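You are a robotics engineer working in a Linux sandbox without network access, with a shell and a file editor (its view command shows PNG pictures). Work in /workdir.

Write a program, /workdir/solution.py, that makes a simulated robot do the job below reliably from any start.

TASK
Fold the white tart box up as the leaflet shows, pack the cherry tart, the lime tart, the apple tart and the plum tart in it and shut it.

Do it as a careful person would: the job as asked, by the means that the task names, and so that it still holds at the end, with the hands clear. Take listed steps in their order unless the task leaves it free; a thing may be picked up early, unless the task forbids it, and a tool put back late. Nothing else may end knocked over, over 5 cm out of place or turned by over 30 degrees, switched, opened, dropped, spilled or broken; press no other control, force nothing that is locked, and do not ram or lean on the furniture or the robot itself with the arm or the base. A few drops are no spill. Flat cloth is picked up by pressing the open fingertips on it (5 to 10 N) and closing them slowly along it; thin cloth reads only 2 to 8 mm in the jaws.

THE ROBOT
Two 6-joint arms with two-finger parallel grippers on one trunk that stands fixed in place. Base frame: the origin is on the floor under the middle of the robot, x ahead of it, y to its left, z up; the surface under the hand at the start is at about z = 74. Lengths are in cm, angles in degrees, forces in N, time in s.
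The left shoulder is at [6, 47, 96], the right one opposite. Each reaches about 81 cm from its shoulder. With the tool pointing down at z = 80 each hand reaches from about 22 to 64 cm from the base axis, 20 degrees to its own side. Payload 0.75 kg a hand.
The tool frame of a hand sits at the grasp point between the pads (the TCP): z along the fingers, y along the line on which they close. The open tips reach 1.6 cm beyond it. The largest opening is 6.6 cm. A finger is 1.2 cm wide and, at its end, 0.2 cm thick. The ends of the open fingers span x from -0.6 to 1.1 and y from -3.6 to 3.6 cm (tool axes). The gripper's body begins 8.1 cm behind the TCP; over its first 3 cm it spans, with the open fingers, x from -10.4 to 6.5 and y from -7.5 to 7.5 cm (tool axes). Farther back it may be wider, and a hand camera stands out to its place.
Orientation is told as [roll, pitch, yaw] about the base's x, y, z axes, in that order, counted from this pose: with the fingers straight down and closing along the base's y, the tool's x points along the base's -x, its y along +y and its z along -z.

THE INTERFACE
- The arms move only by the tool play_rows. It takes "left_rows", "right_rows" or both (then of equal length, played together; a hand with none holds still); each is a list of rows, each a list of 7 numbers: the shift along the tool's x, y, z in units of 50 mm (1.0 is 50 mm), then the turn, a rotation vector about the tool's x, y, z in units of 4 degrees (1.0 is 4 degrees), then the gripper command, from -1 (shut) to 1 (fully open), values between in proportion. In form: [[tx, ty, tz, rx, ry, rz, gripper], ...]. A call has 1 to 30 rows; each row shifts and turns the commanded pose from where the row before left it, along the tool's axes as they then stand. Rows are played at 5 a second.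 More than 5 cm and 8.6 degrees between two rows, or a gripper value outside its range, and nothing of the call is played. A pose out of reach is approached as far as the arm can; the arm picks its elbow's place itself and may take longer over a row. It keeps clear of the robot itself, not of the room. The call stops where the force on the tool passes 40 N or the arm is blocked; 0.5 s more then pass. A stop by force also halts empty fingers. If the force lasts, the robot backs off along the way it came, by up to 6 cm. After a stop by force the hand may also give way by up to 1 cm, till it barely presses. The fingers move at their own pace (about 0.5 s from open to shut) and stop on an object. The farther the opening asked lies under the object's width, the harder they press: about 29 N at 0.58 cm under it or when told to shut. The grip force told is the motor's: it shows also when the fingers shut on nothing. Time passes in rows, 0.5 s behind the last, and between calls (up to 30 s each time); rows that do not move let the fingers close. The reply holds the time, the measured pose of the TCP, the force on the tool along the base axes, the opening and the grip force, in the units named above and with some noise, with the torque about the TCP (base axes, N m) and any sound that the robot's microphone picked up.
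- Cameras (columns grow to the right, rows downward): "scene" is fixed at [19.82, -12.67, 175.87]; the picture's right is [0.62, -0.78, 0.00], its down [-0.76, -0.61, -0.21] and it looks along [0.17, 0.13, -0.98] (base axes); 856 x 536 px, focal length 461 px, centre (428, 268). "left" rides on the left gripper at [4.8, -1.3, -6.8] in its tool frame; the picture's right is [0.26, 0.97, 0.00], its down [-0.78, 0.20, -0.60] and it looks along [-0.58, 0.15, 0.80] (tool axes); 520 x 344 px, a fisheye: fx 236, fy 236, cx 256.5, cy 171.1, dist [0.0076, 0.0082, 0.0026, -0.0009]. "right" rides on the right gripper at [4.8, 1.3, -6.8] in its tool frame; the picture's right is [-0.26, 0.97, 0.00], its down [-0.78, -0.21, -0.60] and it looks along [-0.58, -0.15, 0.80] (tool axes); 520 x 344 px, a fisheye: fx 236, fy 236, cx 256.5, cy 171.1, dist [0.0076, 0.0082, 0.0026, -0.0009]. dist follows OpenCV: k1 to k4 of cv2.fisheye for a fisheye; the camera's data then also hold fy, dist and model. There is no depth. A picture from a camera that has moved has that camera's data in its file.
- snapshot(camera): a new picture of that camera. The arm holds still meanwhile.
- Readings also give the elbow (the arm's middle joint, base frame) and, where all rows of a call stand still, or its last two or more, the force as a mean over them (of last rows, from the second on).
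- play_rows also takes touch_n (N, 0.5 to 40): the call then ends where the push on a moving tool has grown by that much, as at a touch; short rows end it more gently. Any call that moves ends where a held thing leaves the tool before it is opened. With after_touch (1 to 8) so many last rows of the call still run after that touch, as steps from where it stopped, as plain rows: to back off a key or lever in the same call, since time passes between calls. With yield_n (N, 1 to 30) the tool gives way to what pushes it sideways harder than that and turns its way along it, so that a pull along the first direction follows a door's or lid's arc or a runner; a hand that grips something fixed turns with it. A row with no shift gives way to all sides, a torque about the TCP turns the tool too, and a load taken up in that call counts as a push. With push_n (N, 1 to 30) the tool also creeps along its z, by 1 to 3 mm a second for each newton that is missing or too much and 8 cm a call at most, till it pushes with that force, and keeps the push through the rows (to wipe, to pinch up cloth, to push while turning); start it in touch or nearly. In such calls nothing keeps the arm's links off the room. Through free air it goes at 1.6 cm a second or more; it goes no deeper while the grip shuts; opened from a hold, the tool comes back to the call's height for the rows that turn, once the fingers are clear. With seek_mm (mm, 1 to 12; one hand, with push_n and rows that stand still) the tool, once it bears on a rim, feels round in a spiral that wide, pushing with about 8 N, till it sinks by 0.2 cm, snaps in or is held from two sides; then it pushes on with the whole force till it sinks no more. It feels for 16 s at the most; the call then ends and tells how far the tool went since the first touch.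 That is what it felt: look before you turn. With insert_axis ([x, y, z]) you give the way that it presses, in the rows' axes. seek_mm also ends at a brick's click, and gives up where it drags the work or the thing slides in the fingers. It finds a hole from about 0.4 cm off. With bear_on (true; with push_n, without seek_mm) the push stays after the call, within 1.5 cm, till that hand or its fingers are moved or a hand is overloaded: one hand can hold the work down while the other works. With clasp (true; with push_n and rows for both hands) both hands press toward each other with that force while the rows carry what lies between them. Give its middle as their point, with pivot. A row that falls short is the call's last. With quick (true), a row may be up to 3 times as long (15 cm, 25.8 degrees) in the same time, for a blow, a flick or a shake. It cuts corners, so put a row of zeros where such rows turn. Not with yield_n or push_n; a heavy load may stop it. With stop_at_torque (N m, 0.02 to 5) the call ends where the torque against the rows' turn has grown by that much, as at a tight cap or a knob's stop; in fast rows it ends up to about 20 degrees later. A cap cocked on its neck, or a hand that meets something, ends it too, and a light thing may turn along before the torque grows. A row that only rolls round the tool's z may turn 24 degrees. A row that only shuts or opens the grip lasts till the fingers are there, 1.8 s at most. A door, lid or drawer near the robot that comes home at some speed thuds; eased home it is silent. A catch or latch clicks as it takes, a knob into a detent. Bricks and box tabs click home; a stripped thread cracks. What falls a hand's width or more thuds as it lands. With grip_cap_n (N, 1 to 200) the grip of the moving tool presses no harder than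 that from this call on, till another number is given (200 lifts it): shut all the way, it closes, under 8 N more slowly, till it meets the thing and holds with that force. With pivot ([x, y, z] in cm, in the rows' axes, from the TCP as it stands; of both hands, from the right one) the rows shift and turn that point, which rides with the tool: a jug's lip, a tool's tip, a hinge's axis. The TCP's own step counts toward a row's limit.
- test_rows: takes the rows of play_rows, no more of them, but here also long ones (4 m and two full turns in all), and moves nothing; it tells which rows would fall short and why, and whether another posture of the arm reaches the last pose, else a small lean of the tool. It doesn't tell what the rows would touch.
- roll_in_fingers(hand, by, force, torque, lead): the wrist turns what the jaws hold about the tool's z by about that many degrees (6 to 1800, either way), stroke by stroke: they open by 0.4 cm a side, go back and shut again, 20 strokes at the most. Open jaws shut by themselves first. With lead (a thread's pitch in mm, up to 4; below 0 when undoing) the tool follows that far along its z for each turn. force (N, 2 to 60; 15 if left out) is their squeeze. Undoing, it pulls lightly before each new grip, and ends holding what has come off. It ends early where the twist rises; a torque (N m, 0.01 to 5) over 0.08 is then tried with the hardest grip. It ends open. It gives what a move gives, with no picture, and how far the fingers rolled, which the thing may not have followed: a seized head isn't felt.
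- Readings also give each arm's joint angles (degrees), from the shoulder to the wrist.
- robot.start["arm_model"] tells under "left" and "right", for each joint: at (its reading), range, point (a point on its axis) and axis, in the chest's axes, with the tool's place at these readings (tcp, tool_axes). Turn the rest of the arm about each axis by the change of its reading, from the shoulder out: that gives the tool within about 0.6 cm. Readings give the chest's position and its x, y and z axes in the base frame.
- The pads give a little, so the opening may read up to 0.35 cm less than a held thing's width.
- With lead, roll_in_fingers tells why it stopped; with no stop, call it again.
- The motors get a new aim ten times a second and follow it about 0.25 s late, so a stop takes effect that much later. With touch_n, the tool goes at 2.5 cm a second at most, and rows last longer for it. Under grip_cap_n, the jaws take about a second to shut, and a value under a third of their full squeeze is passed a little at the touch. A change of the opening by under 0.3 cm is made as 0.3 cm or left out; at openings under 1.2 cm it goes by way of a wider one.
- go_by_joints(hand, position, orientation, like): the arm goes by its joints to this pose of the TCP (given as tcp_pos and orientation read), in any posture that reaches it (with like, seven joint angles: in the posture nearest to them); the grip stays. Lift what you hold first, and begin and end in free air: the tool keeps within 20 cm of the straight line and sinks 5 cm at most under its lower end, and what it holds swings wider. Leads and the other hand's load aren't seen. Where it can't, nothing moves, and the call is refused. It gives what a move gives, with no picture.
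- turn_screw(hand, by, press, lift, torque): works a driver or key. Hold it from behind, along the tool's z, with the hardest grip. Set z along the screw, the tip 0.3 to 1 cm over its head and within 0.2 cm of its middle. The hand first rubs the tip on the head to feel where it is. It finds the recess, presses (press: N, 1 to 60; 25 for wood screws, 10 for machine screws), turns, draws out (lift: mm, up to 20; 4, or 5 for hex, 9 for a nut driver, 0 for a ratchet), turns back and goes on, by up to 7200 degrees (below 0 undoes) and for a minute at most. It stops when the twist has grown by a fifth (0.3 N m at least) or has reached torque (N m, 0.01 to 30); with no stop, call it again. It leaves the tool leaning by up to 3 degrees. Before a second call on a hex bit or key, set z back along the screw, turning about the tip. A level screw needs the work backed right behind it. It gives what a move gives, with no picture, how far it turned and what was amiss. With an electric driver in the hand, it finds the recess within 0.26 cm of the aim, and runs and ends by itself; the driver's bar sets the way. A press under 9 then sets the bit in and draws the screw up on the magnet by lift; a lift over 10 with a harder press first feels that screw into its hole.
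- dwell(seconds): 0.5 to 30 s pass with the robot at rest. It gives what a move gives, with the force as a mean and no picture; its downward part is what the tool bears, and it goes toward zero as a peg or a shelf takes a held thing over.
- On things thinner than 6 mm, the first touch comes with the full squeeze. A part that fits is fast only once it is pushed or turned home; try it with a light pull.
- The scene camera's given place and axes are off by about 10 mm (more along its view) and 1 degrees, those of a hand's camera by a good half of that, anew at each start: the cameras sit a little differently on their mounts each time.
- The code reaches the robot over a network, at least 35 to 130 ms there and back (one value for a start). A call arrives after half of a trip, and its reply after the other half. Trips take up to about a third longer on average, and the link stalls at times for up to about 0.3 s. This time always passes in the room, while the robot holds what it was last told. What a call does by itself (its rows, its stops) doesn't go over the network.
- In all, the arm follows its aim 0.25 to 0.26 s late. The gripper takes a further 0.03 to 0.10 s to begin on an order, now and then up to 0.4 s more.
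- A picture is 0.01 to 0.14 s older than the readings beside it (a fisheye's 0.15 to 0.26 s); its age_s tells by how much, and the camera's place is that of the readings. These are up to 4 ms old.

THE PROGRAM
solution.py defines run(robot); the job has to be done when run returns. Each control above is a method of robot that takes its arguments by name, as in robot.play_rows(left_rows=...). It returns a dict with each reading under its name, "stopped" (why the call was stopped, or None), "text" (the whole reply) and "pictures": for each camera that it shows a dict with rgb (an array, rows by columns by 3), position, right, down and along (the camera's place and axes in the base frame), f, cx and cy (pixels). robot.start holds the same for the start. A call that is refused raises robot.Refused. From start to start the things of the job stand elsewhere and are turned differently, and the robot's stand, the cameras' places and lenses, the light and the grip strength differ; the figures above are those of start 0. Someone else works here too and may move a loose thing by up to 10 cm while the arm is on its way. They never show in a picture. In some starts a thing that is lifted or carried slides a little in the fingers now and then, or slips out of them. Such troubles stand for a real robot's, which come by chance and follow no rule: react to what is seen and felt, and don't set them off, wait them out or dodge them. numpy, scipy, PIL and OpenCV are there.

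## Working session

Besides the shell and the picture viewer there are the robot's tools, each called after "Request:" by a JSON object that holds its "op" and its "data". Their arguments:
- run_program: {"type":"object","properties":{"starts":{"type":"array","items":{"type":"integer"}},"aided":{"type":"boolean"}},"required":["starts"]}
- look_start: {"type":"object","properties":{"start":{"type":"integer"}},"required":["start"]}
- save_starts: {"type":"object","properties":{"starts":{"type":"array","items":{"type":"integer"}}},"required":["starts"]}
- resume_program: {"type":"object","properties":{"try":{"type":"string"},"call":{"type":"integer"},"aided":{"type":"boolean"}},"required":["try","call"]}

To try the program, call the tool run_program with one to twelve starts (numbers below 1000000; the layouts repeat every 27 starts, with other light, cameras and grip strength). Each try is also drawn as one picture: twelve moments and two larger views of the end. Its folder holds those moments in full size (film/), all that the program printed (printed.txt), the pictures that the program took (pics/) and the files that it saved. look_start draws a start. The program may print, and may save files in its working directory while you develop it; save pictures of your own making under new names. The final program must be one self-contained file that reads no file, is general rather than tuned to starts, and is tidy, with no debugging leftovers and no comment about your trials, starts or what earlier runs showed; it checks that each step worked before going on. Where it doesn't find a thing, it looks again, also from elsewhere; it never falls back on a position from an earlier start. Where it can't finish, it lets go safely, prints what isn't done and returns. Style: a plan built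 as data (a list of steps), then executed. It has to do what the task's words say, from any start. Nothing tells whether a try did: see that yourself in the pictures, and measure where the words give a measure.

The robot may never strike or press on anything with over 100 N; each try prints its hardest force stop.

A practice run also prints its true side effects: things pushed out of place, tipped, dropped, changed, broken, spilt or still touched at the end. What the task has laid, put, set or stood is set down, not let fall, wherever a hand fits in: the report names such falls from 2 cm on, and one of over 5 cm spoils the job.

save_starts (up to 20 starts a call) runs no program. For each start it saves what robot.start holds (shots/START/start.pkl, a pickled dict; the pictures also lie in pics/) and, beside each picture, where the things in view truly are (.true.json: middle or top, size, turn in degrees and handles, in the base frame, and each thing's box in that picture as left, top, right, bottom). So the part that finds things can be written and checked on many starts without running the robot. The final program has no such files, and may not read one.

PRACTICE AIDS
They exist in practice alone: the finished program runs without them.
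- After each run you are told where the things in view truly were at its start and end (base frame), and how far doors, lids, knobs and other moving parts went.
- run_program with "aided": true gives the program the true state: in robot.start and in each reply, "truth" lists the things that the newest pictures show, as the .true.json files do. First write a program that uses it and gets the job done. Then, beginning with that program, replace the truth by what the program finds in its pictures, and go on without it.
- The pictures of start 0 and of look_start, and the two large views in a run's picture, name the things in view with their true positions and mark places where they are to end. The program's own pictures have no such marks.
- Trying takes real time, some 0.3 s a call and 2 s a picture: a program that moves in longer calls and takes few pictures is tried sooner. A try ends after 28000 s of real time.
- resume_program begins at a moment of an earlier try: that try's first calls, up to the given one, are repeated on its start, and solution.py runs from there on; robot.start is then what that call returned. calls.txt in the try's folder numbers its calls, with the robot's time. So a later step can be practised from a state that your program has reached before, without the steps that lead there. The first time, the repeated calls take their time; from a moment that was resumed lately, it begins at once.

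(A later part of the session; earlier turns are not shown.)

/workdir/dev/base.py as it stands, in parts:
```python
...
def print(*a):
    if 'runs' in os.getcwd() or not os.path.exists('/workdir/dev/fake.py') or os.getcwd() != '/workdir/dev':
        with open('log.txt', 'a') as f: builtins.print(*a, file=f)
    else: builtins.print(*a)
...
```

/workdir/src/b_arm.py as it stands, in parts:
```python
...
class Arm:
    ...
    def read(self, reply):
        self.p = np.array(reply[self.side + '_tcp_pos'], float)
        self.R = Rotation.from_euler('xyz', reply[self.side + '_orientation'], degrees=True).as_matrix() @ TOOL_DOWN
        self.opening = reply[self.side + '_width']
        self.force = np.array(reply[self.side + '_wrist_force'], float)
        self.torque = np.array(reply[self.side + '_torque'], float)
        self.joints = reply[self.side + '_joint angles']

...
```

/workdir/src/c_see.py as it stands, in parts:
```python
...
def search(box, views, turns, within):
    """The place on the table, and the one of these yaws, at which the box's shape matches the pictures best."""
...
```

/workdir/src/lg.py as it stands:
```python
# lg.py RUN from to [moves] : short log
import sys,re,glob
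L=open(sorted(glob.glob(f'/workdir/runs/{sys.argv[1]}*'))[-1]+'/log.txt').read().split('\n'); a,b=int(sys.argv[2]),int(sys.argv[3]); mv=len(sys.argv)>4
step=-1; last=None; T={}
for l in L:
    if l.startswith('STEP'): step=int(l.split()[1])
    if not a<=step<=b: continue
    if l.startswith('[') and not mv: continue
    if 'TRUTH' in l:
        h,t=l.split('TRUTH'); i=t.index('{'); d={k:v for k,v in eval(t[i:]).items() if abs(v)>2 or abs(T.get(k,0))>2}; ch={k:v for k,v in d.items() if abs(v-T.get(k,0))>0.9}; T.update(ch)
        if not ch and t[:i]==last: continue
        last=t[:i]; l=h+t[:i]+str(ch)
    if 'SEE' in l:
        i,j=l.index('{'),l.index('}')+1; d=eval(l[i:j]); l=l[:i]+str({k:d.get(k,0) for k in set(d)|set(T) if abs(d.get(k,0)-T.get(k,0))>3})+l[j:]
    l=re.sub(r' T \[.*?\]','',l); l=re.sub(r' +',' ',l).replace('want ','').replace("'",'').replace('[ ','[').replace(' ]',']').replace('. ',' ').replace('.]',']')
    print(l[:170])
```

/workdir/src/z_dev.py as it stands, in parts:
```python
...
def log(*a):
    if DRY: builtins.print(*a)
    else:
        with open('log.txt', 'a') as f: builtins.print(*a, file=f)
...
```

View /workdir/start0/pics/000_scene.png

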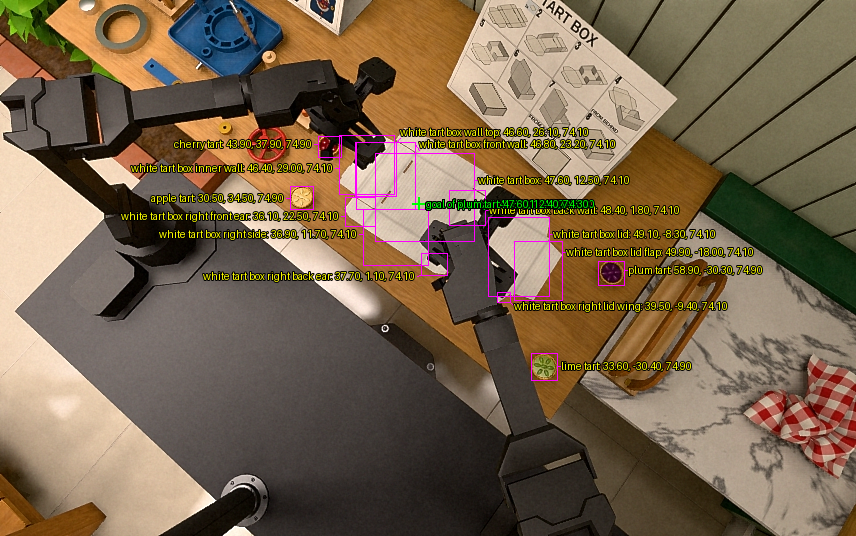

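```bash
cd /workdir/src && python3 lg.py 060_start11 8 8 1 | cut -c1-165
```

```text
STEP 8 after call 269 t=418 roll_front []
[270] t=420 l [-2 11 13] off [-0.02 -0.06 0] r [-0.1 -0.2 -0.1] F [1 -1 2] w 6.59 gf 0.0
[270] t=420 r [-2 -11 13] off [0.03 0.36 -0.06] r [0.2 -0 0.1] F [1 -0 1] w 6.44 gf 0.1
 [271] left ([39.9, 2.3, 74.1], 2.0, 0) {inner: 23.1, side-: 81.1, front ear+: 94.2, front ear-: 93.2, back ear+: 92.7, back ear-: 93.5}
 SEE [40.02 1.89 1.54] {rim: -3.3, side+: 83.6} 0.76
[273] t=423 l [-12.23 29.45 21.6] off [0.01 -0.13 0.13] r [-0.1 -0.2 0.3] F [4 -3 -0] w 6.59 gf 0.1
[274] t=427 r [-0 -5.5 2] off [-0.2 0.22 -0.27] r [-0 0.4 0.3] F [0 1 2] w 1.04 gf 0.0
[275] t=428 r [-0 -5.5 0.3] off [-0.12 0.12 0.13] r [-0.3 -0.2 0.9] F [-4 -6 23] w 0.94 gf 0.1
[276] t=431 l [3.4 22 6] off [-0.13 0.05 0.02] r [-0.2 0 -0.4] F [-4 1 3] w 0.0 gf 4.2
[277] t=436 l [3.4 6.64 8.72] off [-0.01 -0.29 0.2] r [-0.7 0.3 0.3] F [-2 4 5] w 4.97 gf 0.0
 [278] right ([40.3, 2.4, 74.1], 1.0, 0) {front: 80.6, rim: 9.2, inner: 43.4, side+: 83.6}
[279] t=438 l [3.4 4.1 5.4] off [-0.09 -0.01 -0.16] r [0.2 0.2 0.1] F [-5 3 4] w 5.26 gf 0.9
 [280] right ([40.3, 2.4, 74.1], 1.0, 0) {front: 90.8, rim: 13.4, inner: 87.9}
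[281] t=441 l [3.4 5.2 2.5] off [0.04 -0.21 0.75] r [-0.3 -0.6 -0.2] F [-5 4 12] w 3.42 gf 2.1
 [282] right ([40.3, 2.4, 74.1], 1.0, 0) {rim: 20.4, inner: 112.6, side-: 83.9, front ear+: 91.1, front ear-: 91.0}
[283] t=444 l [3.4 7.3 1.3] off [0.07 -0.61 1.39] r [-0.9 -0.9 -0.6] F [2 -3 14] w 2.27 gf 18.8
 [284] right ([40.3, 2.4, 74.1], 1.0, 0) {front: 89.6, rim: 33.9, inner: 118.3, side+: 85.9, side-: 85.9, front ear+: 89.6, front ear-: 89.6}
[285] t=446 l [3.4 5.63 2] off [0.07 -0.13 0.12] r [-0.1 -0.1 -0] F [-2 1 3] w 2.84 gf 5.1
[286] t=448 l [3.4 7.3 1.3] off [0.15 0.11 0.3] r [0.2 -0.3 -0.2] F [4 -4 8] w 0.83 gf 22.0
 [287] right ([40.3, 2.4, 74.1], 1.0, 0) {front: 90.6, rim: 57.0, inner: 122.2, side+: 87.5, side-: 87.5}
[288] t=450 l [3.4 7.3 1.5] off [-0.06 0.12 0.06] r [0.1 -0 -0.4] F [2 -2 0] w 0.94 gf 8.7
 !! [stopped in row 2 (left hand): the held thing left the tool; the commanded pose is now the measured one]
[290] t=457 r [-5.3 7.6 7.5] off [0.08 -0.12 0.02] r [-0 -0.1 0.3] F [-3 -9 1] w 0.0 gf 15.7
[291] t=458 r [-5.3 7.69 6.6] off [0.06 0.02 0.07] r [0.2 -0.1 0.3] F [-3 -6 2] w 0.0 gf 15.9
[292] t=460 r [-5.3 7.69 5.6] off [0.06 0.1 0.37] r [0.4 -0.2 0.2] F [-0 -2 8] w 0.0 gf 15.9
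[293] t=462 r [-5.3 7.69 5.6] off [0.05 0.1 0.32] r [0.8 0.3 -0.5] F [0 -3 14] w 0.0 gf 15.7
 [294] right ([40.3, 2.4, 74.2], 2.0, 1) {rim: 59.8, inner: 119.7}
[295] t=463 r [-5.3 7.69 5.6] off [0.03 0.11 0.3] r [1.1 0.6 -0.7] F [3 2 22] w 0.0 gf 15.4
[297] t=465 r [-5.3 7.69 5.6] off [0 0.08 0.29] r [1.1 0.8 -1] F [2 -3 28] w 0.0 gf 15.4
 [298] right ([40.3, 2.4, 74.2], 2.0, 0) {rim: 60.7}
[299] t=467 r [-5.3 7.69 5.6] off [-0.01 0.1 0.27] r [1.4 1.2 -1.2] F [3 2 33] w 0.0 gf 15.5
 [300] right ([40.3, 2.4, 74.2], 2.0, 0) {rim: 61.9, inner: 117.7}
[301] t=469 r [-5.3 7.51 7.1] off [-0.02 -0.3 -0.69] r [-0.5 0.3 -0.1] F [0 0 -4] w 0.0 gf 16.4
[302] t=470 r [-5.3 8.14 6.6] off [0.05 -0.06 0.07] r [0 0 -0.1] F [-3 -8 1] w 0.0 gf 16.3
[303] t=472 r [-5.3 8.14 5.6] off [-0.07 0.36 0.26] r [0.9 -0.3 0.3] F [2 4 6] w 0.0 gf 15.9
[304] t=473 r [-5.3 8.14 5.6] off [-0.11 0.32 0.23] r [0.8 0.1 -0] F [0 -3 13] w 0.0 gf 15.7
[306] t=475 r [-5.3 8.14 5.6] off [-0.14 0.35 0.2] r [1 0.3 -0.2] F [1 1 20] w 0.0 gf 15.4
[308] t=477 r [-5.3 8.14 5.6] off [-0.16 0.35 0.18] r [1.2 0.8 -0.3] F [3 7 27] w 0.0 gf 15.6
[310] t=478 r [-5.3 8.14 5.6] off [-0.17 0.34 0.17] r [1.3 1 -0.5] F [5 9 31] w 0.0 gf 15.9
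 [311] right ([40.2, 2.3, 74.2], 2.0, 0) {}
[312] t=480 r [-5.3 8.22 7.1] off [-0.22 0.05 -0.62] r [-0.6 0.3 0.1] F [0 -0 -3] w 0.0 gf 15.9
[313] t=481 r [-5.3 7.69 6.6] off [-0.26 0.09 -0.55] r [-0.2 0.1 0.3] F [3 10 -3] w 0.0 gf 15.4
[314] t=482 r [-5.3 7.69 6.6] off [-0.03 -0.21 -0.33] r [-0.5 0.3 -0.1] F [1 2 -4] w 0.0 gf 15.7
[315] t=483 r [-5.3 7.69 6.6] off [0.15 0.12 0.37] r [-0.3 0.2 -0.2] F [-1 -2 -1] w 0.0 gf 15.6
[316] t=485 r [-5.3 7.69 5.6] off [0.01 0.03 0.34] r [0.1 -0.2 0.3] F [-0 -3 6] w 0.0 gf 16.0
[317] t=487 r [-5.3 7.69 5.6] off [-0 0.04 0.3] r [0.6 0.5 -0.3] F [-1 -3 14] w 0.0 gf 15.9
 [318] right ([40.3, 2.4, 74.2], 2.0, 0) {}
[319] t=488 r [-5.3 7.69 5.6] off [-0.02 0.05 0.27] r [0.8 0.8 -0.5] F [2 5 22] w 0.0 gf 15.6
[321] t=490 r [-5.3 7.69 5.6] off [-0.03 0.05 0.26] r [1 1.1 -0.8] F [3 6 27] w 0.0 gf 15.8
[323] t=492 r [-5.3 7.69 5.6] off [-0.05 0.04 0.24] r [1.3 1.4 -1] F [5 7 32] w 0.0 gf 15.7
 [324] right ([40.2, 2.3, 74.2], 2.0, 0) {rim: 63.1, inner: 116.6}
[325] t=494 r [-5.3 7.45 7.1] off [-0 -0.06 -0.15] r [-0.5 0.2 0.2] F [0 -0 -3] w 0.0 gf 15.8
[326] t=496 r [-5 -4 12] off [0.21 -0.08 0.15] r [-0.3 0.4 0] F [3 6 -3] w 0.0 gf 16.1
[326] t=496 l [3.4 6.5 9] off [-0.23 0.03 -0.37] r [0.2 0.3 -0.7] F [1 -0 -4] w 2.74 gf 1.7
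[327] t=500 l [-2 10.34 14.74] off [-0.03 -0.07 -0.27] r [-0 0.3 -0.3] F [6 -5 -1] w 6.59 gf 0.1
[327] t=500 r [-2 -10.34 14.74] off [0.09 -0.1 -0.06] r [0.2 -0.1 -0.2] F [-4 -4 0] w 6.59 gf 0.0
 [329] left ([40.2, 4.0, 74.1], 2.0, 0) {front: 52.1, rim: 34.4, inner: 71.9, side-: 81.2, front ear+: 88.5, front ear-: 88.1}
 SEE [40.3 3.58 1.98] {front ear+: 93.9, front ear-: 93.5, side+: 83.6} 0.76
[331] t=504 l [-12.35 27.86 21.6] off [-0.05 0.17 -0] r [0 -0 -0.6] F [4 -4 1] w 6.59 gf 0.0
[332] t=507 r [-0 -5.5 2] off [0.03 -0.05 -0.11] r [-0 0.3 0] F [-0 -0 2] w 1.01 gf 0.2
[333] t=509 r [-0 -5.5 0.3] off [0.16 -0.19 0.13] r [-0.3 -0.2 0.3] F [-5 -6 20] w 0.86 gf 0.2
[334] t=512 l [3.85 14.17 10.49] off [-0.04 -0.2 -0.38] r [0.1 0.5 -0.6] F [-5 2 2] w 6.59 gf 0.1
[335] t=515 l [3.4 9.24 4.21] off [-0.23 -0.3 0.04] r [-0.5 0.4 0.1] F [-4 5 -1] w 6.59 gf 0.0
 [336] right ([40.2, 4.0, 74.1], 2.0, 0) {front: 79.9, inner: 68.3, side+: 83.7, front ear-: 92.6}
[337] t=516 l [3.4 4.1 5.4] off [-0.12 -0.13 -0.11] r [-0.2 0.3 -0.1] F [-4 3 5] w 5.26 gf 1.0
 [338] right ([40.2, 4.0, 74.1], 2.0, 0) {front: 83.2, inner: 70.6, side-: 84.4, front ear-: 105.3}
[339] t=518 l [3.4 5.2 2.5] off [-0.22 0.42 -0.65] r [0.7 0.3 -0.2] F [-5 4 3] w 3.42 gf 0.9
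 [340] right ([40.2, 4.0, 74.1], 3.0, 0) {front: 88.5, rim: 48.5, inner: 104.7, side+: 87.3, side-: 87.3, front ear+: 89.4, front ear-: 89.4}
[341] t=521 l [3.4 7.3 1.3] off [-0.2 0.08 0.18] r [0.5 0.5 -0.7] F [2 -3 10] w 0.83 gf 22.1
 [342] right ([40.2, 4.0, 74.1], 2.0, 0) {front: 90.5, rim: 59.5, inner: 120.0}
[343] t=523 l [3.4 7.3 1.5] off [-0.15 0.07 -0.15] r [0.3 0.4 -0.8] F [1 -2 -2] w 0.83 gf 21.6
[344] t=529 r [-5.3 7.6 7.5] off [0.16 0.02 0.15] r [-0 -0.1 -0.1] F [-2 -7 2] w 0.0 gf 14.9
[345] t=530 r [-5.3 7.63 6.6] off [0.19 0.16 0.29] r [0.1 -0.3 0.3] F [-2 -6 2] w 0.0 gf 14.8
[346] t=531 r [-5.3 7.63 6.6] off [0.03 -0.15 -0.26] r [-0.3 0.1 -0] F [3 7 -2] w 0.0 gf 14.5
[347] t=532 r [-5.3 7.63 6.6] off [-0.02 -0.01 -0.03] r [-0.1 0 -0.1] F [-1 -6 -1] w 0.0 gf 14.0
[348] t=534 r [-5.3 7.63 5.6] off [0.01 0.18 0.36] r [0.4 -0.2 0.2] F [1 2 6] w 0.0 gf 14.6
[349] t=535 r [-5.3 7.63 5.6] off [-0.01 0.18 0.33] r [0.7 0.2 -0.4] F [-1 -3 14] w 0.0 gf 15.0
 [350] right ([40.2, 4.1, 74.2], 2.0, 0) {}
[351] t=537 r [-5.3 7.63 5.6] off [-0.03 0.18 0.3] r [0.9 0.5 -0.6] F [1 1 22] w 0.0 gf 14.5
 [352] right ([40.2, 4.1, 74.2], 2.0, 0) {inner: 119.1}
[353] t=539 r [-5.3 7.63 5.6] off [-0.04 0.2 0.28] r [1.2 0.8 -0.8] F [3 7 28] w 0.0 gf 14.7
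 [354] right ([40.2, 4.1, 74.2], 2.0, 0) {rim: 60.8}
[355] t=540 r [-5.3 7.63 5.6] off [-0.06 0.16 0.28] r [1.3 1.1 -1] F [5 8 33] w 0.0 gf 13.7
 [356] right ([40.2, 4.1, 74.2], 2.0, 0) {inner: 118.0}
[357] t=542 r [-5.3 7.53 7.1] off [-0.05 -0.02 -0.38] r [-0.3 0.1 0.1] F [1 3 -3] w 0.0 gf 14.0
[358] t=543 r [-5.3 8.08 6.6] off [-0.01 0.11 0.11] r [0.1 -0 -0] F [-2 -11 1] w 0.0 gf 14.9
[359] t=544 r [-5.3 8.08 6.6] off [-0.11 -0.05 -0.37] r [-0.3 0 0.5] F [3 6 -0] w 0.0 gf 13.9
[360] t=545 r [-5.3 8.08 6.6] off [-0.04 0.13 0.12] r [-0.2 0.1 0.3] F [1 3 -2] w 0.0 gf 14.5
[361] t=547 r [-5.3 8.08 5.6] off [0.02 -0.04 0.36] r [0.3 -0.2 -0] F [-2 -3 8] w 0.0 gf 14.8
[362] t=549 r [-5.3 8.08 5.6] off [0 -0.02 0.33] r [0.5 0.1 -0.1] F [-0 0 16] w 0.0 gf 14.4
 [363] right ([40.2, 4.0, 74.2], 3.0, 0) {rim: 62.0}
[364] t=550 r [-5.3 8.08 5.6] off [-0.01 -0.01 0.31] r [0.9 0.5 -0.3] F [4 10 21] w 0.0 gf 13.9
[366] t=552 r [-5.3 8.08 5.6] off [-0.03 -0.02 0.3] r [1.1 0.8 -0.5] F [2 1 27] w 0.0 gf 14.5
[368] t=554 r [-5.3 8.08 5.6] off [-0.03 -0.02 0.28] r [1.2 1.2 -0.7] F [2 4 33] w 0.0 gf 14.0
 [369] right ([40.2, 4.0, 74.1], 3.0, 0) {rim: 63.5, inner: 116.2}
[370] t=556 r [-5.3 7.8 7.1] off [-0.04 -0.27 -0.34] r [-0.5 0.2 -0.1] F [-0 1 -3] w 0.0 gf 14.0
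[371] t=556 r [-5.3 8.53 6.6] off [0.07 -0.18 0.35] r [0.1 -0.1 -0.3] F [-4 -9 2] w 0.0 gf 14.6
[372] t=558 r [-5.3 8.53 6.6] off [0.11 -0.12 0.1] r [-0 -0.1 -0.3] F [-3 -10 2] w 0.0 gf 14.1
[373] t=558 r [-5.3 8.53 6.6] off [0.05 0.08 -0.01] r [-0 -0.1 -0.3] F [-2 -9 1] w 0.0 gf 14.6
[374] t=560 r [-5.3 8.53 5.6] off [-0.05 0.23 -0.07] r [0.3 -0.2 0.1] F [1 -0 5] w 0.0 gf 13.9
[375] t=562 r [-5.3 8.53 5.6] off [-0.07 0.24 -0.11] r [0.5 0.3 -0.3] F [-1 -1 13] w 0.0 gf 14.6
 [376] right ([40.1, 3.9, 74.2], 3.0, 0) {}
[377] t=564 r [-5.3 8.53 5.6] off [-0.09 0.25 -0.13] r [0.9 0.7 -0.4] F [3 2 20] w 0.0 gf 14.4
[379] t=566 r [-5.3 8.53 5.6] off [-0.1 0.25 -0.14] r [1 0.8 -0.5] F [4 7 24] w 0.0 gf 14.1
[381] t=567 r [-5.3 8.53 5.6] off [-0.12 0.25 -0.15] r [1.1 1 -0.6] F [5 10 32] w 0.0 gf 14.2
[383] t=569 r [-5.3 8.56 7.1] off [-0.11 0.04 -0.58] r [-0.5 -0 -0.2] F [1 0 -4] w 0.0 gf 14.2
[384] t=572 r [-5 -4 12] off [-0.11 0.02 -0.39] r [-0.1 -0 0.1] F [3 7 -2] w 0.0 gf 14.4
[384] t=572 l [3.4 6.5 9] off [-0.12 -0.07 -0.45] r [0.4 0.4 -0.8] F [-1 0 -4] w 2.74 gf 1.3
[385] t=575 l [-2 10.34 14.74] off [-0.04 -0.17 -0.25] r [-0.1 0.4 -0.5] F [5 -6 -2] w 6.59 gf 0.1
[385] t=575 r [-2 -10.34 14.74] off [0.16 0.03 0.1] r [0 -0.3 -0.3] F [-4 -5 0] w 6.59 gf 0.0
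 [386] left ([40.2, 5.6, 74.1], 3.0, 0) {front: 52.1, rim: 34.9, inner: 71.9, side-: 81.2, front ear+: 88.4, front ear-: 88.2}
 SEE [40.3 5.18 2.33] {front ear+: 93.9, front ear-: 93.5, side+: 83.5} 0.77
[388] t=578 l [-12.24 26.34 21.6] off [0.13 0.14 0.09] r [0.1 -0.1 -0.2] F [3 -2 0] w 6.59 gf 0.2
[389] t=582 r [0 -5.5 2] off [0.02 -0.05 -0.02] r [-0.2 -0.1 0] F [-2 -0 2] w 0.94 gf 0.1
[390] t=583 r [0 -5.5 0.3] off [-0.04 -0.09 0.12] r [-0.5 -0.1 0.8] F [-6 -6 19] w 0.79 gf 0.0
[391] t=586 l [3.85 14.16 10.5] off [-0.06 -0.15 -0.07] r [0.3 0.3 -0.4] F [-5 2 2] w 6.59 gf 0.1
[392] t=588 l [3.4 9.24 4.21] off [-0.12 -0.47 0.16] r [-0.3 0.4 -0.1] F [-4 4 1] w 6.59 gf 0.1
 [393] right ([40.2, 5.6, 74.1], 3.0, 0) {front: 82.4, rim: 33.6, inner: 67.3, side+: 83.7, front ear-: 94.8}
[394] t=590 l [3.4 4.1 5.4] off [-0.13 -0.1 -0.12] r [-0.1 0.3 -0.4] F [-3 2 5] w 5.26 gf 0.8
 [395] right ([40.2, 5.6, 74.1], 3.0, 0) {front: 83.7, rim: 35.0, inner: 70.2, side-: 84.5, front ear-: 105.3}
[396] t=592 l [3.4 5.2 2.5] off [-0.26 0.26 -0.6] r [0.8 0.5 -0.2] F [-5 4 2] w 3.42 gf 0.4
 [397] right ([40.2, 5.6, 74.1], 3.0, 0) {front: 88.4, rim: 48.3, inner: 102.8, side+: 86.9, side-: 86.9, front ear+: 89.4, front ear-: 89.4}
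[398] t=594 l [3.4 7.3 1.3] off [-0.22 0.06 0.19] r [0.2 0.3 -0.5] F [1 -2 12] w 0.83 gf 22.2
 [399] right ([40.2, 5.6, 74.1], 3.0, 0) {front: 90.5, rim: 59.6, inner: 119.9}
[400] t=596 l [3.4 7.3 1.5] off [-0.18 0.05 -0.1] r [0.2 0.2 -0.7] F [2 -3 -1] w 1.3 gf 0.8
[401] t=602 r [-5.3 7.6 7.5] off [0.18 0.2 0.22] r [0.1 -0.2 -0] F [-4 -11 1] w 0.0 gf 17.1
[402] t=603 r [-5.3 7.73 6.6] off [0.18 0.23 0.44] r [0.5 -0.1 -0.2] F [-2 -7 2] w 0.0 gf 17.3
[403] t=604 r [-5.3 7.73 6.6] off [-0.05 -0.14 -0.44] r [-0.1 0 -0.2] F [3 9 -2] w 0.0 gf 17.6
[404] t=605 r [-5.3 7.73 6.6] off [-0.05 -0.1 -0.11] r [-0.3 -0.1 -0.2] F [-1 -1 -3] w 0.0 gf 17.5
[405] t=607 r [-5.3 7.73 5.6] off [-0.1 0.23 0.39] r [0.3 -0.1 -0.1] F [-3 -8 7] w 0.0 gf 16.8
[406] t=609 r [-5.3 7.73 5.6] off [-0.09 0.28 0.35] r [0.6 0.2 -0.2] F [-0 -2 14] w 0.0 gf 16.9
 [407] right ([40.2, 5.7, 74.2], 3.0, 0) {side+: 88.0, side-: 88.0}
[408] t=610 r [-5.3 7.73 5.6] off [-0.12 0.27 0.33] r [0.8 0.6 -0.4] F [1 -1 22] w 0.0 gf 17.4
 [409] right ([40.2, 5.7, 74.2], 3.0, 0) {inner: 119.0}
[410] t=612 r [-5.3 7.73 5.6] off [-0.13 0.28 0.31] r [1.1 1 -0.5] F [5 10 28] w 0.0 gf 17.1
 [411] right ([40.2, 5.7, 74.2], 3.0, 0) {rim: 60.8}
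[412] t=614 r [-5.3 7.73 5.6] off [-0.16 0.27 0.3] r [1.3 1.3 -0.7] F [6 12 31] w 0.0 gf 17.3
 [413] right ([40.2, 5.7, 74.2], 3.0, 0) {inner: 118.1}
[414] t=616 r [-5.3 7.73 7.1] off [0.09 0.24 -0.05] r [-0.2 0.1 -0] F [3 8 -4] w 0.0 gf 17.0
[415] t=617 r [-5.3 8.18 6.6] off [0.12 0.15 0.32] r [-0.1 -0.1 -0.1] F [-5 -11 1] w 0.0 gf 17.4
[416] t=618 r [-5.3 8.18 6.6] off [-0.09 -0.03 -0.48] r [-0.1 0.1 -0] F [3 7 -1] w 0.0 gf 17.1
[417] t=619 r [-5.3 8.18 6.6] off [-0.05 0.01 -0.12] r [-0.4 -0 0.1] F [-1 -1 -2] w 0.0 gf 17.3
[418] t=620 r [-5.3 8.18 5.6] off [-0.19 0.26 0.33] r [0.7 -0 0.3] F [0 2 4] w 0.0 gf 17.1
[419] t=622 r [-5.3 8.18 5.6] off [-0.22 0.27 0.29] r [0.8 0.2 0.2] F [-0 1 14] w 0.0 gf 17.2
 [420] right ([40.2, 5.7, 74.2], 3.0, 0) {rim: 61.7}
[421] t=624 r [-5.3 8.18 5.6] off [-0.26 0.26 0.27] r [0.9 0.6 -0] F [2 7 20] w 0.0 gf 17.6
[423] t=626 r [-5.3 8.18 5.6] off [-0.28 0.26 0.25] r [1.1 1 -0.2] F [4 7 24] w 0.0 gf 17.4
[425] t=627 r [-5.3 8.18 5.6] off [-0.3 0.25 0.24] r [1.3 1.3 -0.4] F [8 18 31] w 0.0 gf 17.2
 [426] right ([40.1, 5.7, 74.2], 3.0, 0) {}
[427] t=629 r [-5.3 8.16 7.1] off [-0.18 0.04 -0.27] r [-0.7 0.2 0.4] F [-1 0 -3] w 0.0 gf 17.5
[428] t=630 r [-5.3 8.63 6.6] off [-0.13 0.07 0.45] r [-0.2 -0.1 0.2] F [-3 -9 2] w 0.0 gf 17.3
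[429] t=631 r [-5.3 8.63 6.6] off [-0.1 0.32 0.34] r [0.5 -0.4 0.7] F [0 3 2] w 0.0 gf 17.2
[430] t=632 r [-5.3 8.63 6.6] off [0.11 -0.27 -0.34] r [-0.1 -0.1 0.3] F [4 10 -2] w 0.0 gf 17.5
[431] t=634 r [-5.3 8.63 5.6] off [0.22 -0.03 0.19] r [0.5 -0.2 -0.2] F [-2 -6 5] w 0.0 gf 17.3
[432] t=635 r [-5.3 8.63 5.6] off [-0 0.08 -0.08] r [0.7 0.6 -0.1] F [-1 -3 10] w 0.0 gf 17.4
 [433] right ([40.1, 5.5, 74.2], 3.0, 0) {}
[434] t=637 r [-5.3 8.63 5.6] off [-0.06 0.04 -0.09] r [1.1 1.1 -0.4] F [2 -1 18] w 0.0 gf 17.5
[436] t=639 r [-5.3 8.63 5.6] off [-0.08 0.05 -0.13] r [1.1 1.3 -0.6] F [2 2 23] w 0.0 gf 17.5
[438] t=641 r [-5.3 8.63 5.6] off [-0.1 0.05 -0.14] r [1.3 1.5 -0.7] F [3 3 28] w 0.0 gf 17.7
 [439] right ([40.1, 5.5, 74.2], 4.0, 0) {}
[440] t=642 r [-5.3 8.4 7.1] off [-0.12 -0.09 -0.52] r [-0.2 0.1 0.1] F [-1 0 -3] w 0.0 gf 17.0
[441] t=645 r [-5 -4 12] off [0.03 -0.18 -0.43] r [-0.2 0.1 -0] F [3 7 -3] w 0.0 gf 17.2
[441] t=645 l [3.4 6.5 9] off [-0.13 -0.15 -0.42] r [0.3 0.4 -0.8] F [-0 1 -4] w 2.56 gf 1.4
[442] t=649 l [-2 10.34 14.74] off [-0.09 -0.13 -0.19] r [0 0.3 -0.5] F [4 -5 -1] w 6.55 gf 0.0
[442] t=649 r [-2 -10.34 14.74] off [0.24 0.04 0.09] r [-0.1 -0.3 0.1] F [-5 -5 0] w 6.59 gf 0.1
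 [443] left ([40.2, 7.0, 74.1], 3.0, 0) {front: 52.1, rim: 34.8, inner: 71.9, side-: 81.2, front ear+: 88.3, front ear-: 88.1}
 SEE [40.34 6.61 2.49] {front ear+: 93.9, front ear-: 93.5, side+: 83.6} 0.78
[445] t=651 l [-12.27 24.94 21.6] off [0.14 0.01 0.04] r [0 -0.1 -0.2] F [4 -3 1] w 6.55 gf 0.1
[446] t=655 r [-0 -5.5 2] off [0.13 0.01 0.19] r [0 -0.2 -0.3] F [1 2 2] w 1.04 gf 0.1
[447] t=656 r [-0 -5.5 0.3] off [-0.02 -0.12 0.13] r [-0.2 -0.1 0.5] F [-5 -5 18] w 0.86 gf 0.0
[448] t=660 l [3.85 14.17 10.5] off [0.08 0.01 -0.07] r [0 0.4 -0.1] F [-3 1 0] w 6.55 gf 0.2
[449] t=662 l [3.4 9.24 4.21] off [-0.1 -0.33 -0.01] r [-0.6 0.5 -0.1] F [-3 4 -2] w 6.59 gf 0.8
 [450] right ([40.2, 7.0, 74.1], 3.0, 0) {front: 80.5, inner: 67.7, side+: 83.7, front ear-: 93.7}
[451] t=663 l [3.4 4.1 5.4] off [-0.09 -0.13 -0.13] r [-0.2 0.5 -0.1] F [-3 3 5] w 5.26 gf 1.3
 [452] right ([40.2, 7.0, 74.1], 3.0, 0) {front: 83.5, inner: 70.1, side-: 84.6, front ear-: 106.2}
[453] t=665 l [3.4 5.2 2.5] off [-0.18 0.33 -0.59] r [0.5 0.6 -0.1] F [-5 4 3] w 3.42 gf 0.3
 [454] right ([40.2, 7.1, 74.1], 3.0, 0) {front: 88.5, rim: 48.5, inner: 103.9, side+: 87.1, side-: 87.1, front ear+: 89.4, front ear-: 89.4}
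[455] t=668 l [3.4 7.3 1.3] off [-0.2 0.06 0.13] r [0.6 0.5 -0.5] F [1 -1 11] w 0.83 gf 21.6
 [456] right ([40.2, 7.0, 74.1], 3.0, 0) {front: 90.5, rim: 59.6, inner: 119.8}
[457] t=670 l [3.4 7.3 1.5] off [-0.21 0.07 -0.31] r [0.4 0.4 -0.7] F [3 -2 -3] w 0.86 gf 7.8
[458] t=676 r [-5.3 7.6 7.5] off [0.12 0.14 0.3] r [0.1 0 -0.1] F [-4 -10 1] w 0.0 gf 9.5
[459] t=677 r [-5.3 7.65 6.6] off [0.19 0.41 0.49] r [0.9 -0.3 -0.2] F [1 2 1] w 0.0 gf 8.8
[460] t=678 r [-5.3 7.65 6.6] off [-0.02 -0.13 -0.54] r [-0.2 -0 -0] F [6 12 -2] w 0.0 gf 8.6
[461] t=679 r [-5.3 7.65 6.6] off [-0.08 -0.2 -0.47] r [-0.4 0.1 -0] F [1 1 -3] w 0.0 gf 8.8
[462] t=681 r [-5.3 7.65 5.6] off [-0.12 0.1 0.42] r [0.3 0 0.2] F [1 1 3] w 0.0 gf 9.3
 !! [stopped in row 5 (left hand): the held thing left the tool; the commanded pose is now the measured one]
[463] t=683 r [-5.3 7.65 5.6] off [-0.1 0.03 0.4] r [0.3 0.2 -0.1] F [-2 -6 1] w 0.0 gf 8.9
 [464] right ([40.2, 7.1, 74.2], 3.0, 0) {rim: 61.9, inner: 117.6, side+: 88.0, side-: 88.0}
[465] t=685 r [-5.3 7.65 5.6] off [-0.12 -0.01 0.23] r [0.6 0.8 -0.4] F [2 -1 18] w 0.0 gf 9.1
 [466] right ([40.1, 7.1, 74.2], 3.0, 0) {rim: 73.8, inner: 106.4}
 !! [heard: click, click]
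[467] t=686 r [-5.3 7.65 5.6] off [-0.13 -0.04 0.12] r [1.1 1.4 -0.7] F [4 4 25] w 0.0 gf 8.8
 [468] right ([40.1, 7.1, 74.2], 3.0, 0) {rim: 80.1, inner: 100.2}
[469] t=688 r [-5.3 7.35 7.1] off [-0.12 0 -0.24] r [-0.2 0.3 0.1] F [-0 3 -4] w 0.0 gf 8.8
[470] t=691 r [-5 -4 12] off [-0.17 -0.05 0.01] r [-0.3 0.4 -0.1] F [3 7 -2] w 0.0 gf 8.9
[470] t=691 l [3.4 6.5 9] off [-0.14 -0.12 -0.79] r [0.5 0.4 -0.8] F [0 -0 -4] w 2.74 gf 0.0
 RETRY the front wall would not latch
[471] t=694 l [3.85 7.85 14.6] off [-0.09 -0.14 -0.68] r [0.6 0.5 -0.9] F [0 0 -3] w 3.92 gf 0.1
[473] t=697 r [-8.01 -5.22 16.59] off [-0.05 -0.06 -0.02] r [-0.4 0.3 -0.1] F [3 6 -2] w 1.19 gf 0.0
FAILED the front wall would not latch
```

```bash
cd /workdir/src && python3 lg.py 060_start16 8 9 1 | cut -c1-165
```

```text
STEP 8 after call 248 t=396 roll_front []
[249] t=399 l [-2 11 13] off [0.18 0.12 0.16] r [-0.2 -0.1 -0.5] F [1 -2 3] w 6.56 gf 0.1
[249] t=399 r [-2 -11 13] off [-0.09 0.13 -0.28] r [0.1 0.1 0] F [0 -1 1] w 6.41 gf 0.0
 [250] left ([40.0, 1.7, 74.2], -2.0, 0) {inner: 28.0, side-: 81.8, front ear+: 93.5, front ear-: 92.7, back ear+: 92.7, back ear-: 94.1}
 SEE [39.95 1.62 -1.2] {side+: 82.0} 0.67
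[252] t=402 l [-13.57 29.1 21.6] off [0.2 0.05 0.26] r [-0.4 -0.1 -0.1] F [4 -4 1] w 6.56 gf 0.0
[253] t=406 r [0 -5.5 2] off [-0.23 0.24 -0.11] r [-0 0.1 -0] F [-0 0 2] w 1.03 gf 0.0
[254] t=407 r [0 -5.5 0.3] off [-0.3 0.22 0.1] r [-0.2 -0 1] F [-5 -6 22] w 0.92 gf 0.2
[255] t=410 l [3.4 22 6] off [0.05 0.13 -0.07] r [0 0 -0.1] F [-5 1 2] w 0.0 gf 11.3
[256] t=416 l [3.4 6.64 8.72] off [0.09 -0.05 0.27] r [-0.3 0.2 0] F [-4 4 2] w 5.04 gf 0.0
 [257] right ([40.1, 1.8, 74.1], -1.0, 0) {front: 77.2, rim: 8.6, inner: 47.3, side+: 82.0}
[258] t=418 l [3.4 4.1 5.4] off [0.14 0.32 -0.05] r [-0 -0 -0.3] F [-5 4 4] w 5.21 gf 0.5
 [259] right ([40.1, 1.8, 74.1], -1.0, 0) {front: 84.4, rim: 13.5, inner: 91.8}
[260] t=420 l [3.4 5.2 2.5] off [0.12 0.13 0.08] r [-0 -0.2 -0.2] F [-5 4 6] w 3.37 gf 0.7
 [261] right ([40.1, 1.8, 74.1], -1.0, 0) {front: 90.4, inner: 128.3, side+: 86.1, side-: 86.1, front ear+: 89.9, front ear-: 89.9}
[262] t=424 l [3.4 7.3 1.3] off [0.16 0.16 0.78] r [-0 -0.2 -0] F [0 -1 11] w 0.81 gf 29.0
 [263] right ([40.1, 1.9, 74.1], -1.0, 0) {rim: 57.2, inner: 122.1, side+: 87.5, side-: 87.5}
[264] t=425 l [3.4 7.3 1.5] off [0.16 0.11 0.49] r [-0.2 -0.3 -0.4] F [1 -0 1] w 0.97 gf 10.8
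[265] t=432 r [-5.3 7.6 7.5] off [-0.11 0.09 -0.04] r [0.3 -0 0.3] F [-3 -8 1] w 0.0 gf 16.4
[266] t=433 r [-5.3 7.7 6.6] off [-0.03 0.18 0.05] r [0.1 0.1 0] F [-1 -6 2] w 0.0 gf 16.2
[267] t=434 r [-5.3 7.7 6.6] off [-0.12 0.03 -0.23] r [-0.2 0.1 0.1] F [2 5 -0] w 0.0 gf 16.4
[268] t=435 r [-5.3 7.7 6.6] off [-0.04 0 -0.17] r [-0.2 -0.1 0.2] F [2 9 -2] w 0.0 gf 15.9
[269] t=436 r [-5.3 7.7 5.6] off [-0.04 0.14 0.4] r [0.7 -0.1 0.1] F [-1 -4 8] w 0.0 gf 16.1
 !! [stopped in row 5 (left hand): the held thing left the tool; the commanded pose is now the measured one]
[270] t=439 r [-5.3 7.7 5.6] off [-0.03 0.1 0.33] r [0.9 0.5 -0.3] F [0 3 3] w 0.0 gf 15.9
 [271] right ([40.2, 2.1, 74.2], -1.0, 0) {rim: 63.3, inner: 111.0}
 !! [stopped in row 1 (left hand): the held thing left the tool; the commanded pose is now the measured one]
[273] t=442 r [-5.3 7.7 5.6] off [-0.11 0.06 0.21] r [1.3 1 -0.5] F [4 9 19] w 0.0 gf 15.5
 [274] right ([40.0, 2.0, 74.2], -2.0, 0) {rim: 75.6, inner: 104.7, side+: 88.6, side-: 88.6}
[275] t=444 r [-5.3 7.7 5.6] off [-0.13 0.05 0.19] r [1.3 1.1 -0.5] F [1 2 27] w 0.0 gf 16.2
[277] t=446 r [-5.3 7.7 5.6] off [-0.16 0.04 0.17] r [1.4 1.4 -0.8] F [3 6 31] w 0.0 gf 15.8
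[279] t=448 r [-5.3 7.45 7.1] off [-0 -0.17 -0.37] r [-0.4 0.1 0.3] F [1 1 -4] w 0.0 gf 16.0
[280] t=449 r [-5.3 8.15 6.6] off [0.19 -0.21 0.12] r [0.1 0.2 -0.2] F [-2 -8 1] w 0.0 gf 16.0
[281] t=450 r [-5.3 8.15 6.6] off [0.02 -0.04 0.09] r [0.1 0.1 0] F [-3 -8 1] w 0.0 gf 15.7
[282] t=452 r [-5.3 8.15 5.6] off [0.03 0.07 0.23] r [0.5 -0 0.1] F [1 1 6] w 0.0 gf 16.1
[283] t=454 r [-5.3 8.15 5.6] off [0.02 0.08 0.21] r [0.6 0.2 -0.1] F [1 -1 13] w 0.0 gf 15.6
 [284] right ([39.9, 1.9, 74.2], -2.0, 0) {rim: 76.7, inner: 103.7}
[285] t=455 r [-5.3 8.15 5.6] off [0 0.07 0.19] r [0.8 0.5 -0.3] F [3 6 21] w 0.0 gf 16.2
[287] t=457 r [-5.3 8.15 5.6] off [-0.01 0.06 0.19] r [1 0.7 -0.4] F [3 2 27] w 0.0 gf 16.2
[289] t=459 r [-5.3 8.15 5.6] off [-0.03 0.05 0.17] r [1.1 1.1 -0.7] F [3 1 32] w 0.0 gf 15.5
[291] t=461 r [-5.3 7.97 7.1] off [-0.05 -0.08 -0.42] r [-0.7 0.2 0.2] F [1 5 -3] w 0.0 gf 16.1
[292] t=462 r [-5.3 8.6 6.6] off [0.1 -0.02 0.21] r [0.2 -0 0.1] F [-2 -8 2] w 0.0 gf 15.2
[293] t=463 r [-5.3 8.6 6.6] off [0.06 0.1 0.22] r [0.4 -0 0.1] F [-0 -2 2] w 0.0 gf 15.8
[294] t=464 r [-5.3 8.6 6.6] off [-0.04 -0.19 -0.29] r [0.2 0.1 -0.1] F [1 2 2] w 0.0 gf 16.4
[295] t=466 r [-5.3 8.6 5.6] off [0.02 0.16 0.23] r [0.6 -0.1 0.1] F [1 -0 6] w 0.0 gf 15.8
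[296] t=467 r [-5.3 8.6 5.6] off [0.01 0.18 0.19] r [0.7 0.2 -0.2] F [0 1 14] w 0.0 gf 16.2
[298] t=469 r [-5.3 8.6 5.6] off [-0 0.18 0.17] r [0.8 0.6 -0.4] F [2 1 21] w 0.0 gf 15.7
[300] t=471 r [-5.3 8.6 5.6] off [-0.02 0.18 0.16] r [1 0.8 -0.6] F [4 4 28] w 0.0 gf 15.6
[302] t=473 r [-5.3 8.6 5.6] off [-0.02 0.18 0.15] r [1 1.1 -0.7] F [3 3 32] w 0.0 gf 16.3
[304] t=475 r [-5.3 8.56 7.1] off [-0.1 -0.1 -0.59] r [-0.3 0.1 0.3] F [1 2 -4] w 0.0 gf 15.8
[305] t=478 r [-5 -4 12] off [-0.1 -0.08 -0.43] r [-0.4 -0 0.2] F [2 7 -2] w 0.0 gf 15.9
[305] t=478 l [3.4 6.5 9] off [0.01 0.07 -0.13] r [0.3 0 -0.4] F [-1 0 -4] w 2.73 gf 0.1
[306] t=481 l [-2 10.34 14.74] off [0.02 -0.04 0.11] r [-0.2 -0.2 -0.3] F [6 -6 -2] w 6.6 gf 0.0
[306] t=481 r [-2 -10.34 14.74] off [0.14 0.02 -0.12] r [0.1 -0.1 0.2] F [-4 -4 0] w 6.6 gf 0.0
 [308] left ([39.9, 1.9, 74.1], -2.0, 0) {rim: 74.4}
 SEE [39.76 1.79 -1.16] {front ear+: 95.5, side-: 80.7, rim: 89.9, inner: 90.0} 0.57
STEP 9 after call 309 t=482 review []
[310] t=484 l [-2 11 13] off [0.13 0 0.25] r [-0.2 -0.4 -0.3] F [1 -1 2] w 6.6 gf 0.0
[310] t=484 r [-2 -11 13] off [-0.01 -0.05 0.12] r [-0 -0.1 -0.1] F [0 1 2] w 6.6 gf 0.1
 SEE [39.89 1.83 -1.55] {rim: 90.0, inner: 90.0} 0.66
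```

```bash
cd /workdir/src && cat > t37.py <<'E'
import glob,re,sys
for d in sorted(glob.glob('/workdir/runs/0[3-9]*')):
    try: L=open(d+'/log.txt').read().split('\n')
    except: continue
    on=False; out=''; T={}
    for l in L:
        if l.startswith('STEP'):
            if on and out: print(d[14:],out[:900]); print()
            on='roll_front' in l; out=''
        if not on: continue
        if 'TRUTH' in l:
            t=l.split('TRUTH')[1]; i=t.index('{'); T=eval(t[i:]); b=eval(t[:i])
            if T.get('rim',0)>50: out+=f" {T.get('front',0):.1f}/{T.get('rim',0):.0f}/{T.get('inner',0):.0f}"+(f"z{b[0][2]-74:.1f}" if b else '')
            if T.get('front',0)>45 and T.get('front',0)<60: out+=' OPEN\n     '
        m=re.search(r'want \[ *3.4 +7.3 +1.[35] *\] off \[(.*?)\].* F \[(.*?)\].* w (\S+) gf (\S+)',l)
        if m: out+=f' <dv {m[1].split()[1]} F {m[2].split()[1]} w{m[3]} g{m[4]}>'
        if 'click' in l: out+=' CLICK'+str(l.count('click'))
        if 'left the tool' in l: out+=' ~'
E
python3 t37.py | tail -70
```

```text
035_start16  OPEN
      OPEN
      OPEN
      OPEN
     

041_start19  OPEN
     

042_start19  90.5/58/121z0.1 90.0/51/119z0.1 90.5/59/121z0.1 90.2/52/120z0.1 90.5/59/121z0.1 90.1/53/119z0.1 OPEN
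     

048_start19  90.5/58/122z0.1

058_start0  <dv -0.13 F 3. w1.01 g14.8> 90.6/53/124z0.1 <dv 0.39 F -2. w1.01 g4.1> 90.5/58/120z0.2 90.5/58/120z0.2 90.5/58/120z0.2 90.5/58/120z0.3

058_start19  <dv -0.55 F 1. w1.89 g24.2> <dv -0.06 F -4. w0.81 g32.4> 90.5/58/122z0.1 <dv 0.11 F -2. w0.96 g5.2> ~ 90.5/59/120z0.3 90.5/59/120z0.3 90.5/59/120z0.2 90.5/59/120z0.2

059_start16  <dv 0.17 F 1. w0.81 g28.8> 90.6/57/122z0.1 <dv 0.14 F -2. w0.93 g11.1> ~ 90.5/59/119z0.2 CLICK2 90.3/80/100z0.2 90.5/82/98z0.2 89.5/81/98z0.1 89.5/81/98z0.1

060_start0  <dv -0.03 F -1. w1.01 g14.9> 90.6/53/124z0.1 <dv -0. F 1. w1.01 g9.0> ~ ~ 90.5/59/119z0.2 90.4/76/104z0.2 CLICK2 90.5/81/100z0.2 89.5/79/100z0.1 89.5/79/100z0.1

060_start15  <dv -0.01 F 6. w0.8 g32.2> 90.6/57/122z0.1 <dv -0.06 F -4. w1.02 g7.3> ~ 90.5/60/119z0.2 90.4/62/118z0.2 90.5/74/106z0.2 CLICK2 90.5/80/100z0.2 89.5/79/100z0.1 89.5/79/100z0.1

060_start16  <dv 0.16 F -1. w0.81 g29.0> 90.6/57/122z0.1 <dv 0.11 F -0. w0.97 g10.8> ~ 89.8/63/111z0.2 ~ 90.5/76/105z0.2 90.5/76/105z0.2 90.4/76/104z0.2 90.0/77/104z0.2 90.0/77/104z0.2 90.2/77/104z0.2 90.3/77/104z0.2 89.9/77/103z0.2 90.0/77/103z0.2 90.0/77/103z0.2 90.2/77/103z0.2 89.7/74/104z0.1 89.7/74/104z0.1

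060_start21  <dv 0.14 F -1. w0.79 g31.4> 90.6/57/122z0.1 <dv 0.09 F 0. w1.03 g5.4> 90.1/68/112z0.2 CLICK2 90.2/80/100z0.2 90.5/86/94z0.2 89.4/85/94z0.1 89.4/85/94z0.1

060_start24  <dv 0.16 F -1. w0.8 g29.2> 90.6/57/122z0.1 <dv 0.2 F -0. w0.85 g19.2> 90.5/61/118z0.2 CLICK2 90.5/79/101z0.1 90.5/81/99z0.1 89.5/81/98z0.1 89.5/81/98z0.1

060_start7  <dv -0.24 F -4. w1.27 g11.4> <dv -0.06 F 4. w0.81 g22.4> 90.5/59/121z0.1 <dv 0.08 F -6. w0.99 g3.4> 90.5/61/118z0.2 CLICK2 90.5/80/101z0.2 90.5/80/100z0.2 89.5/80/100z0.1 89.5/80/100z0.1
```

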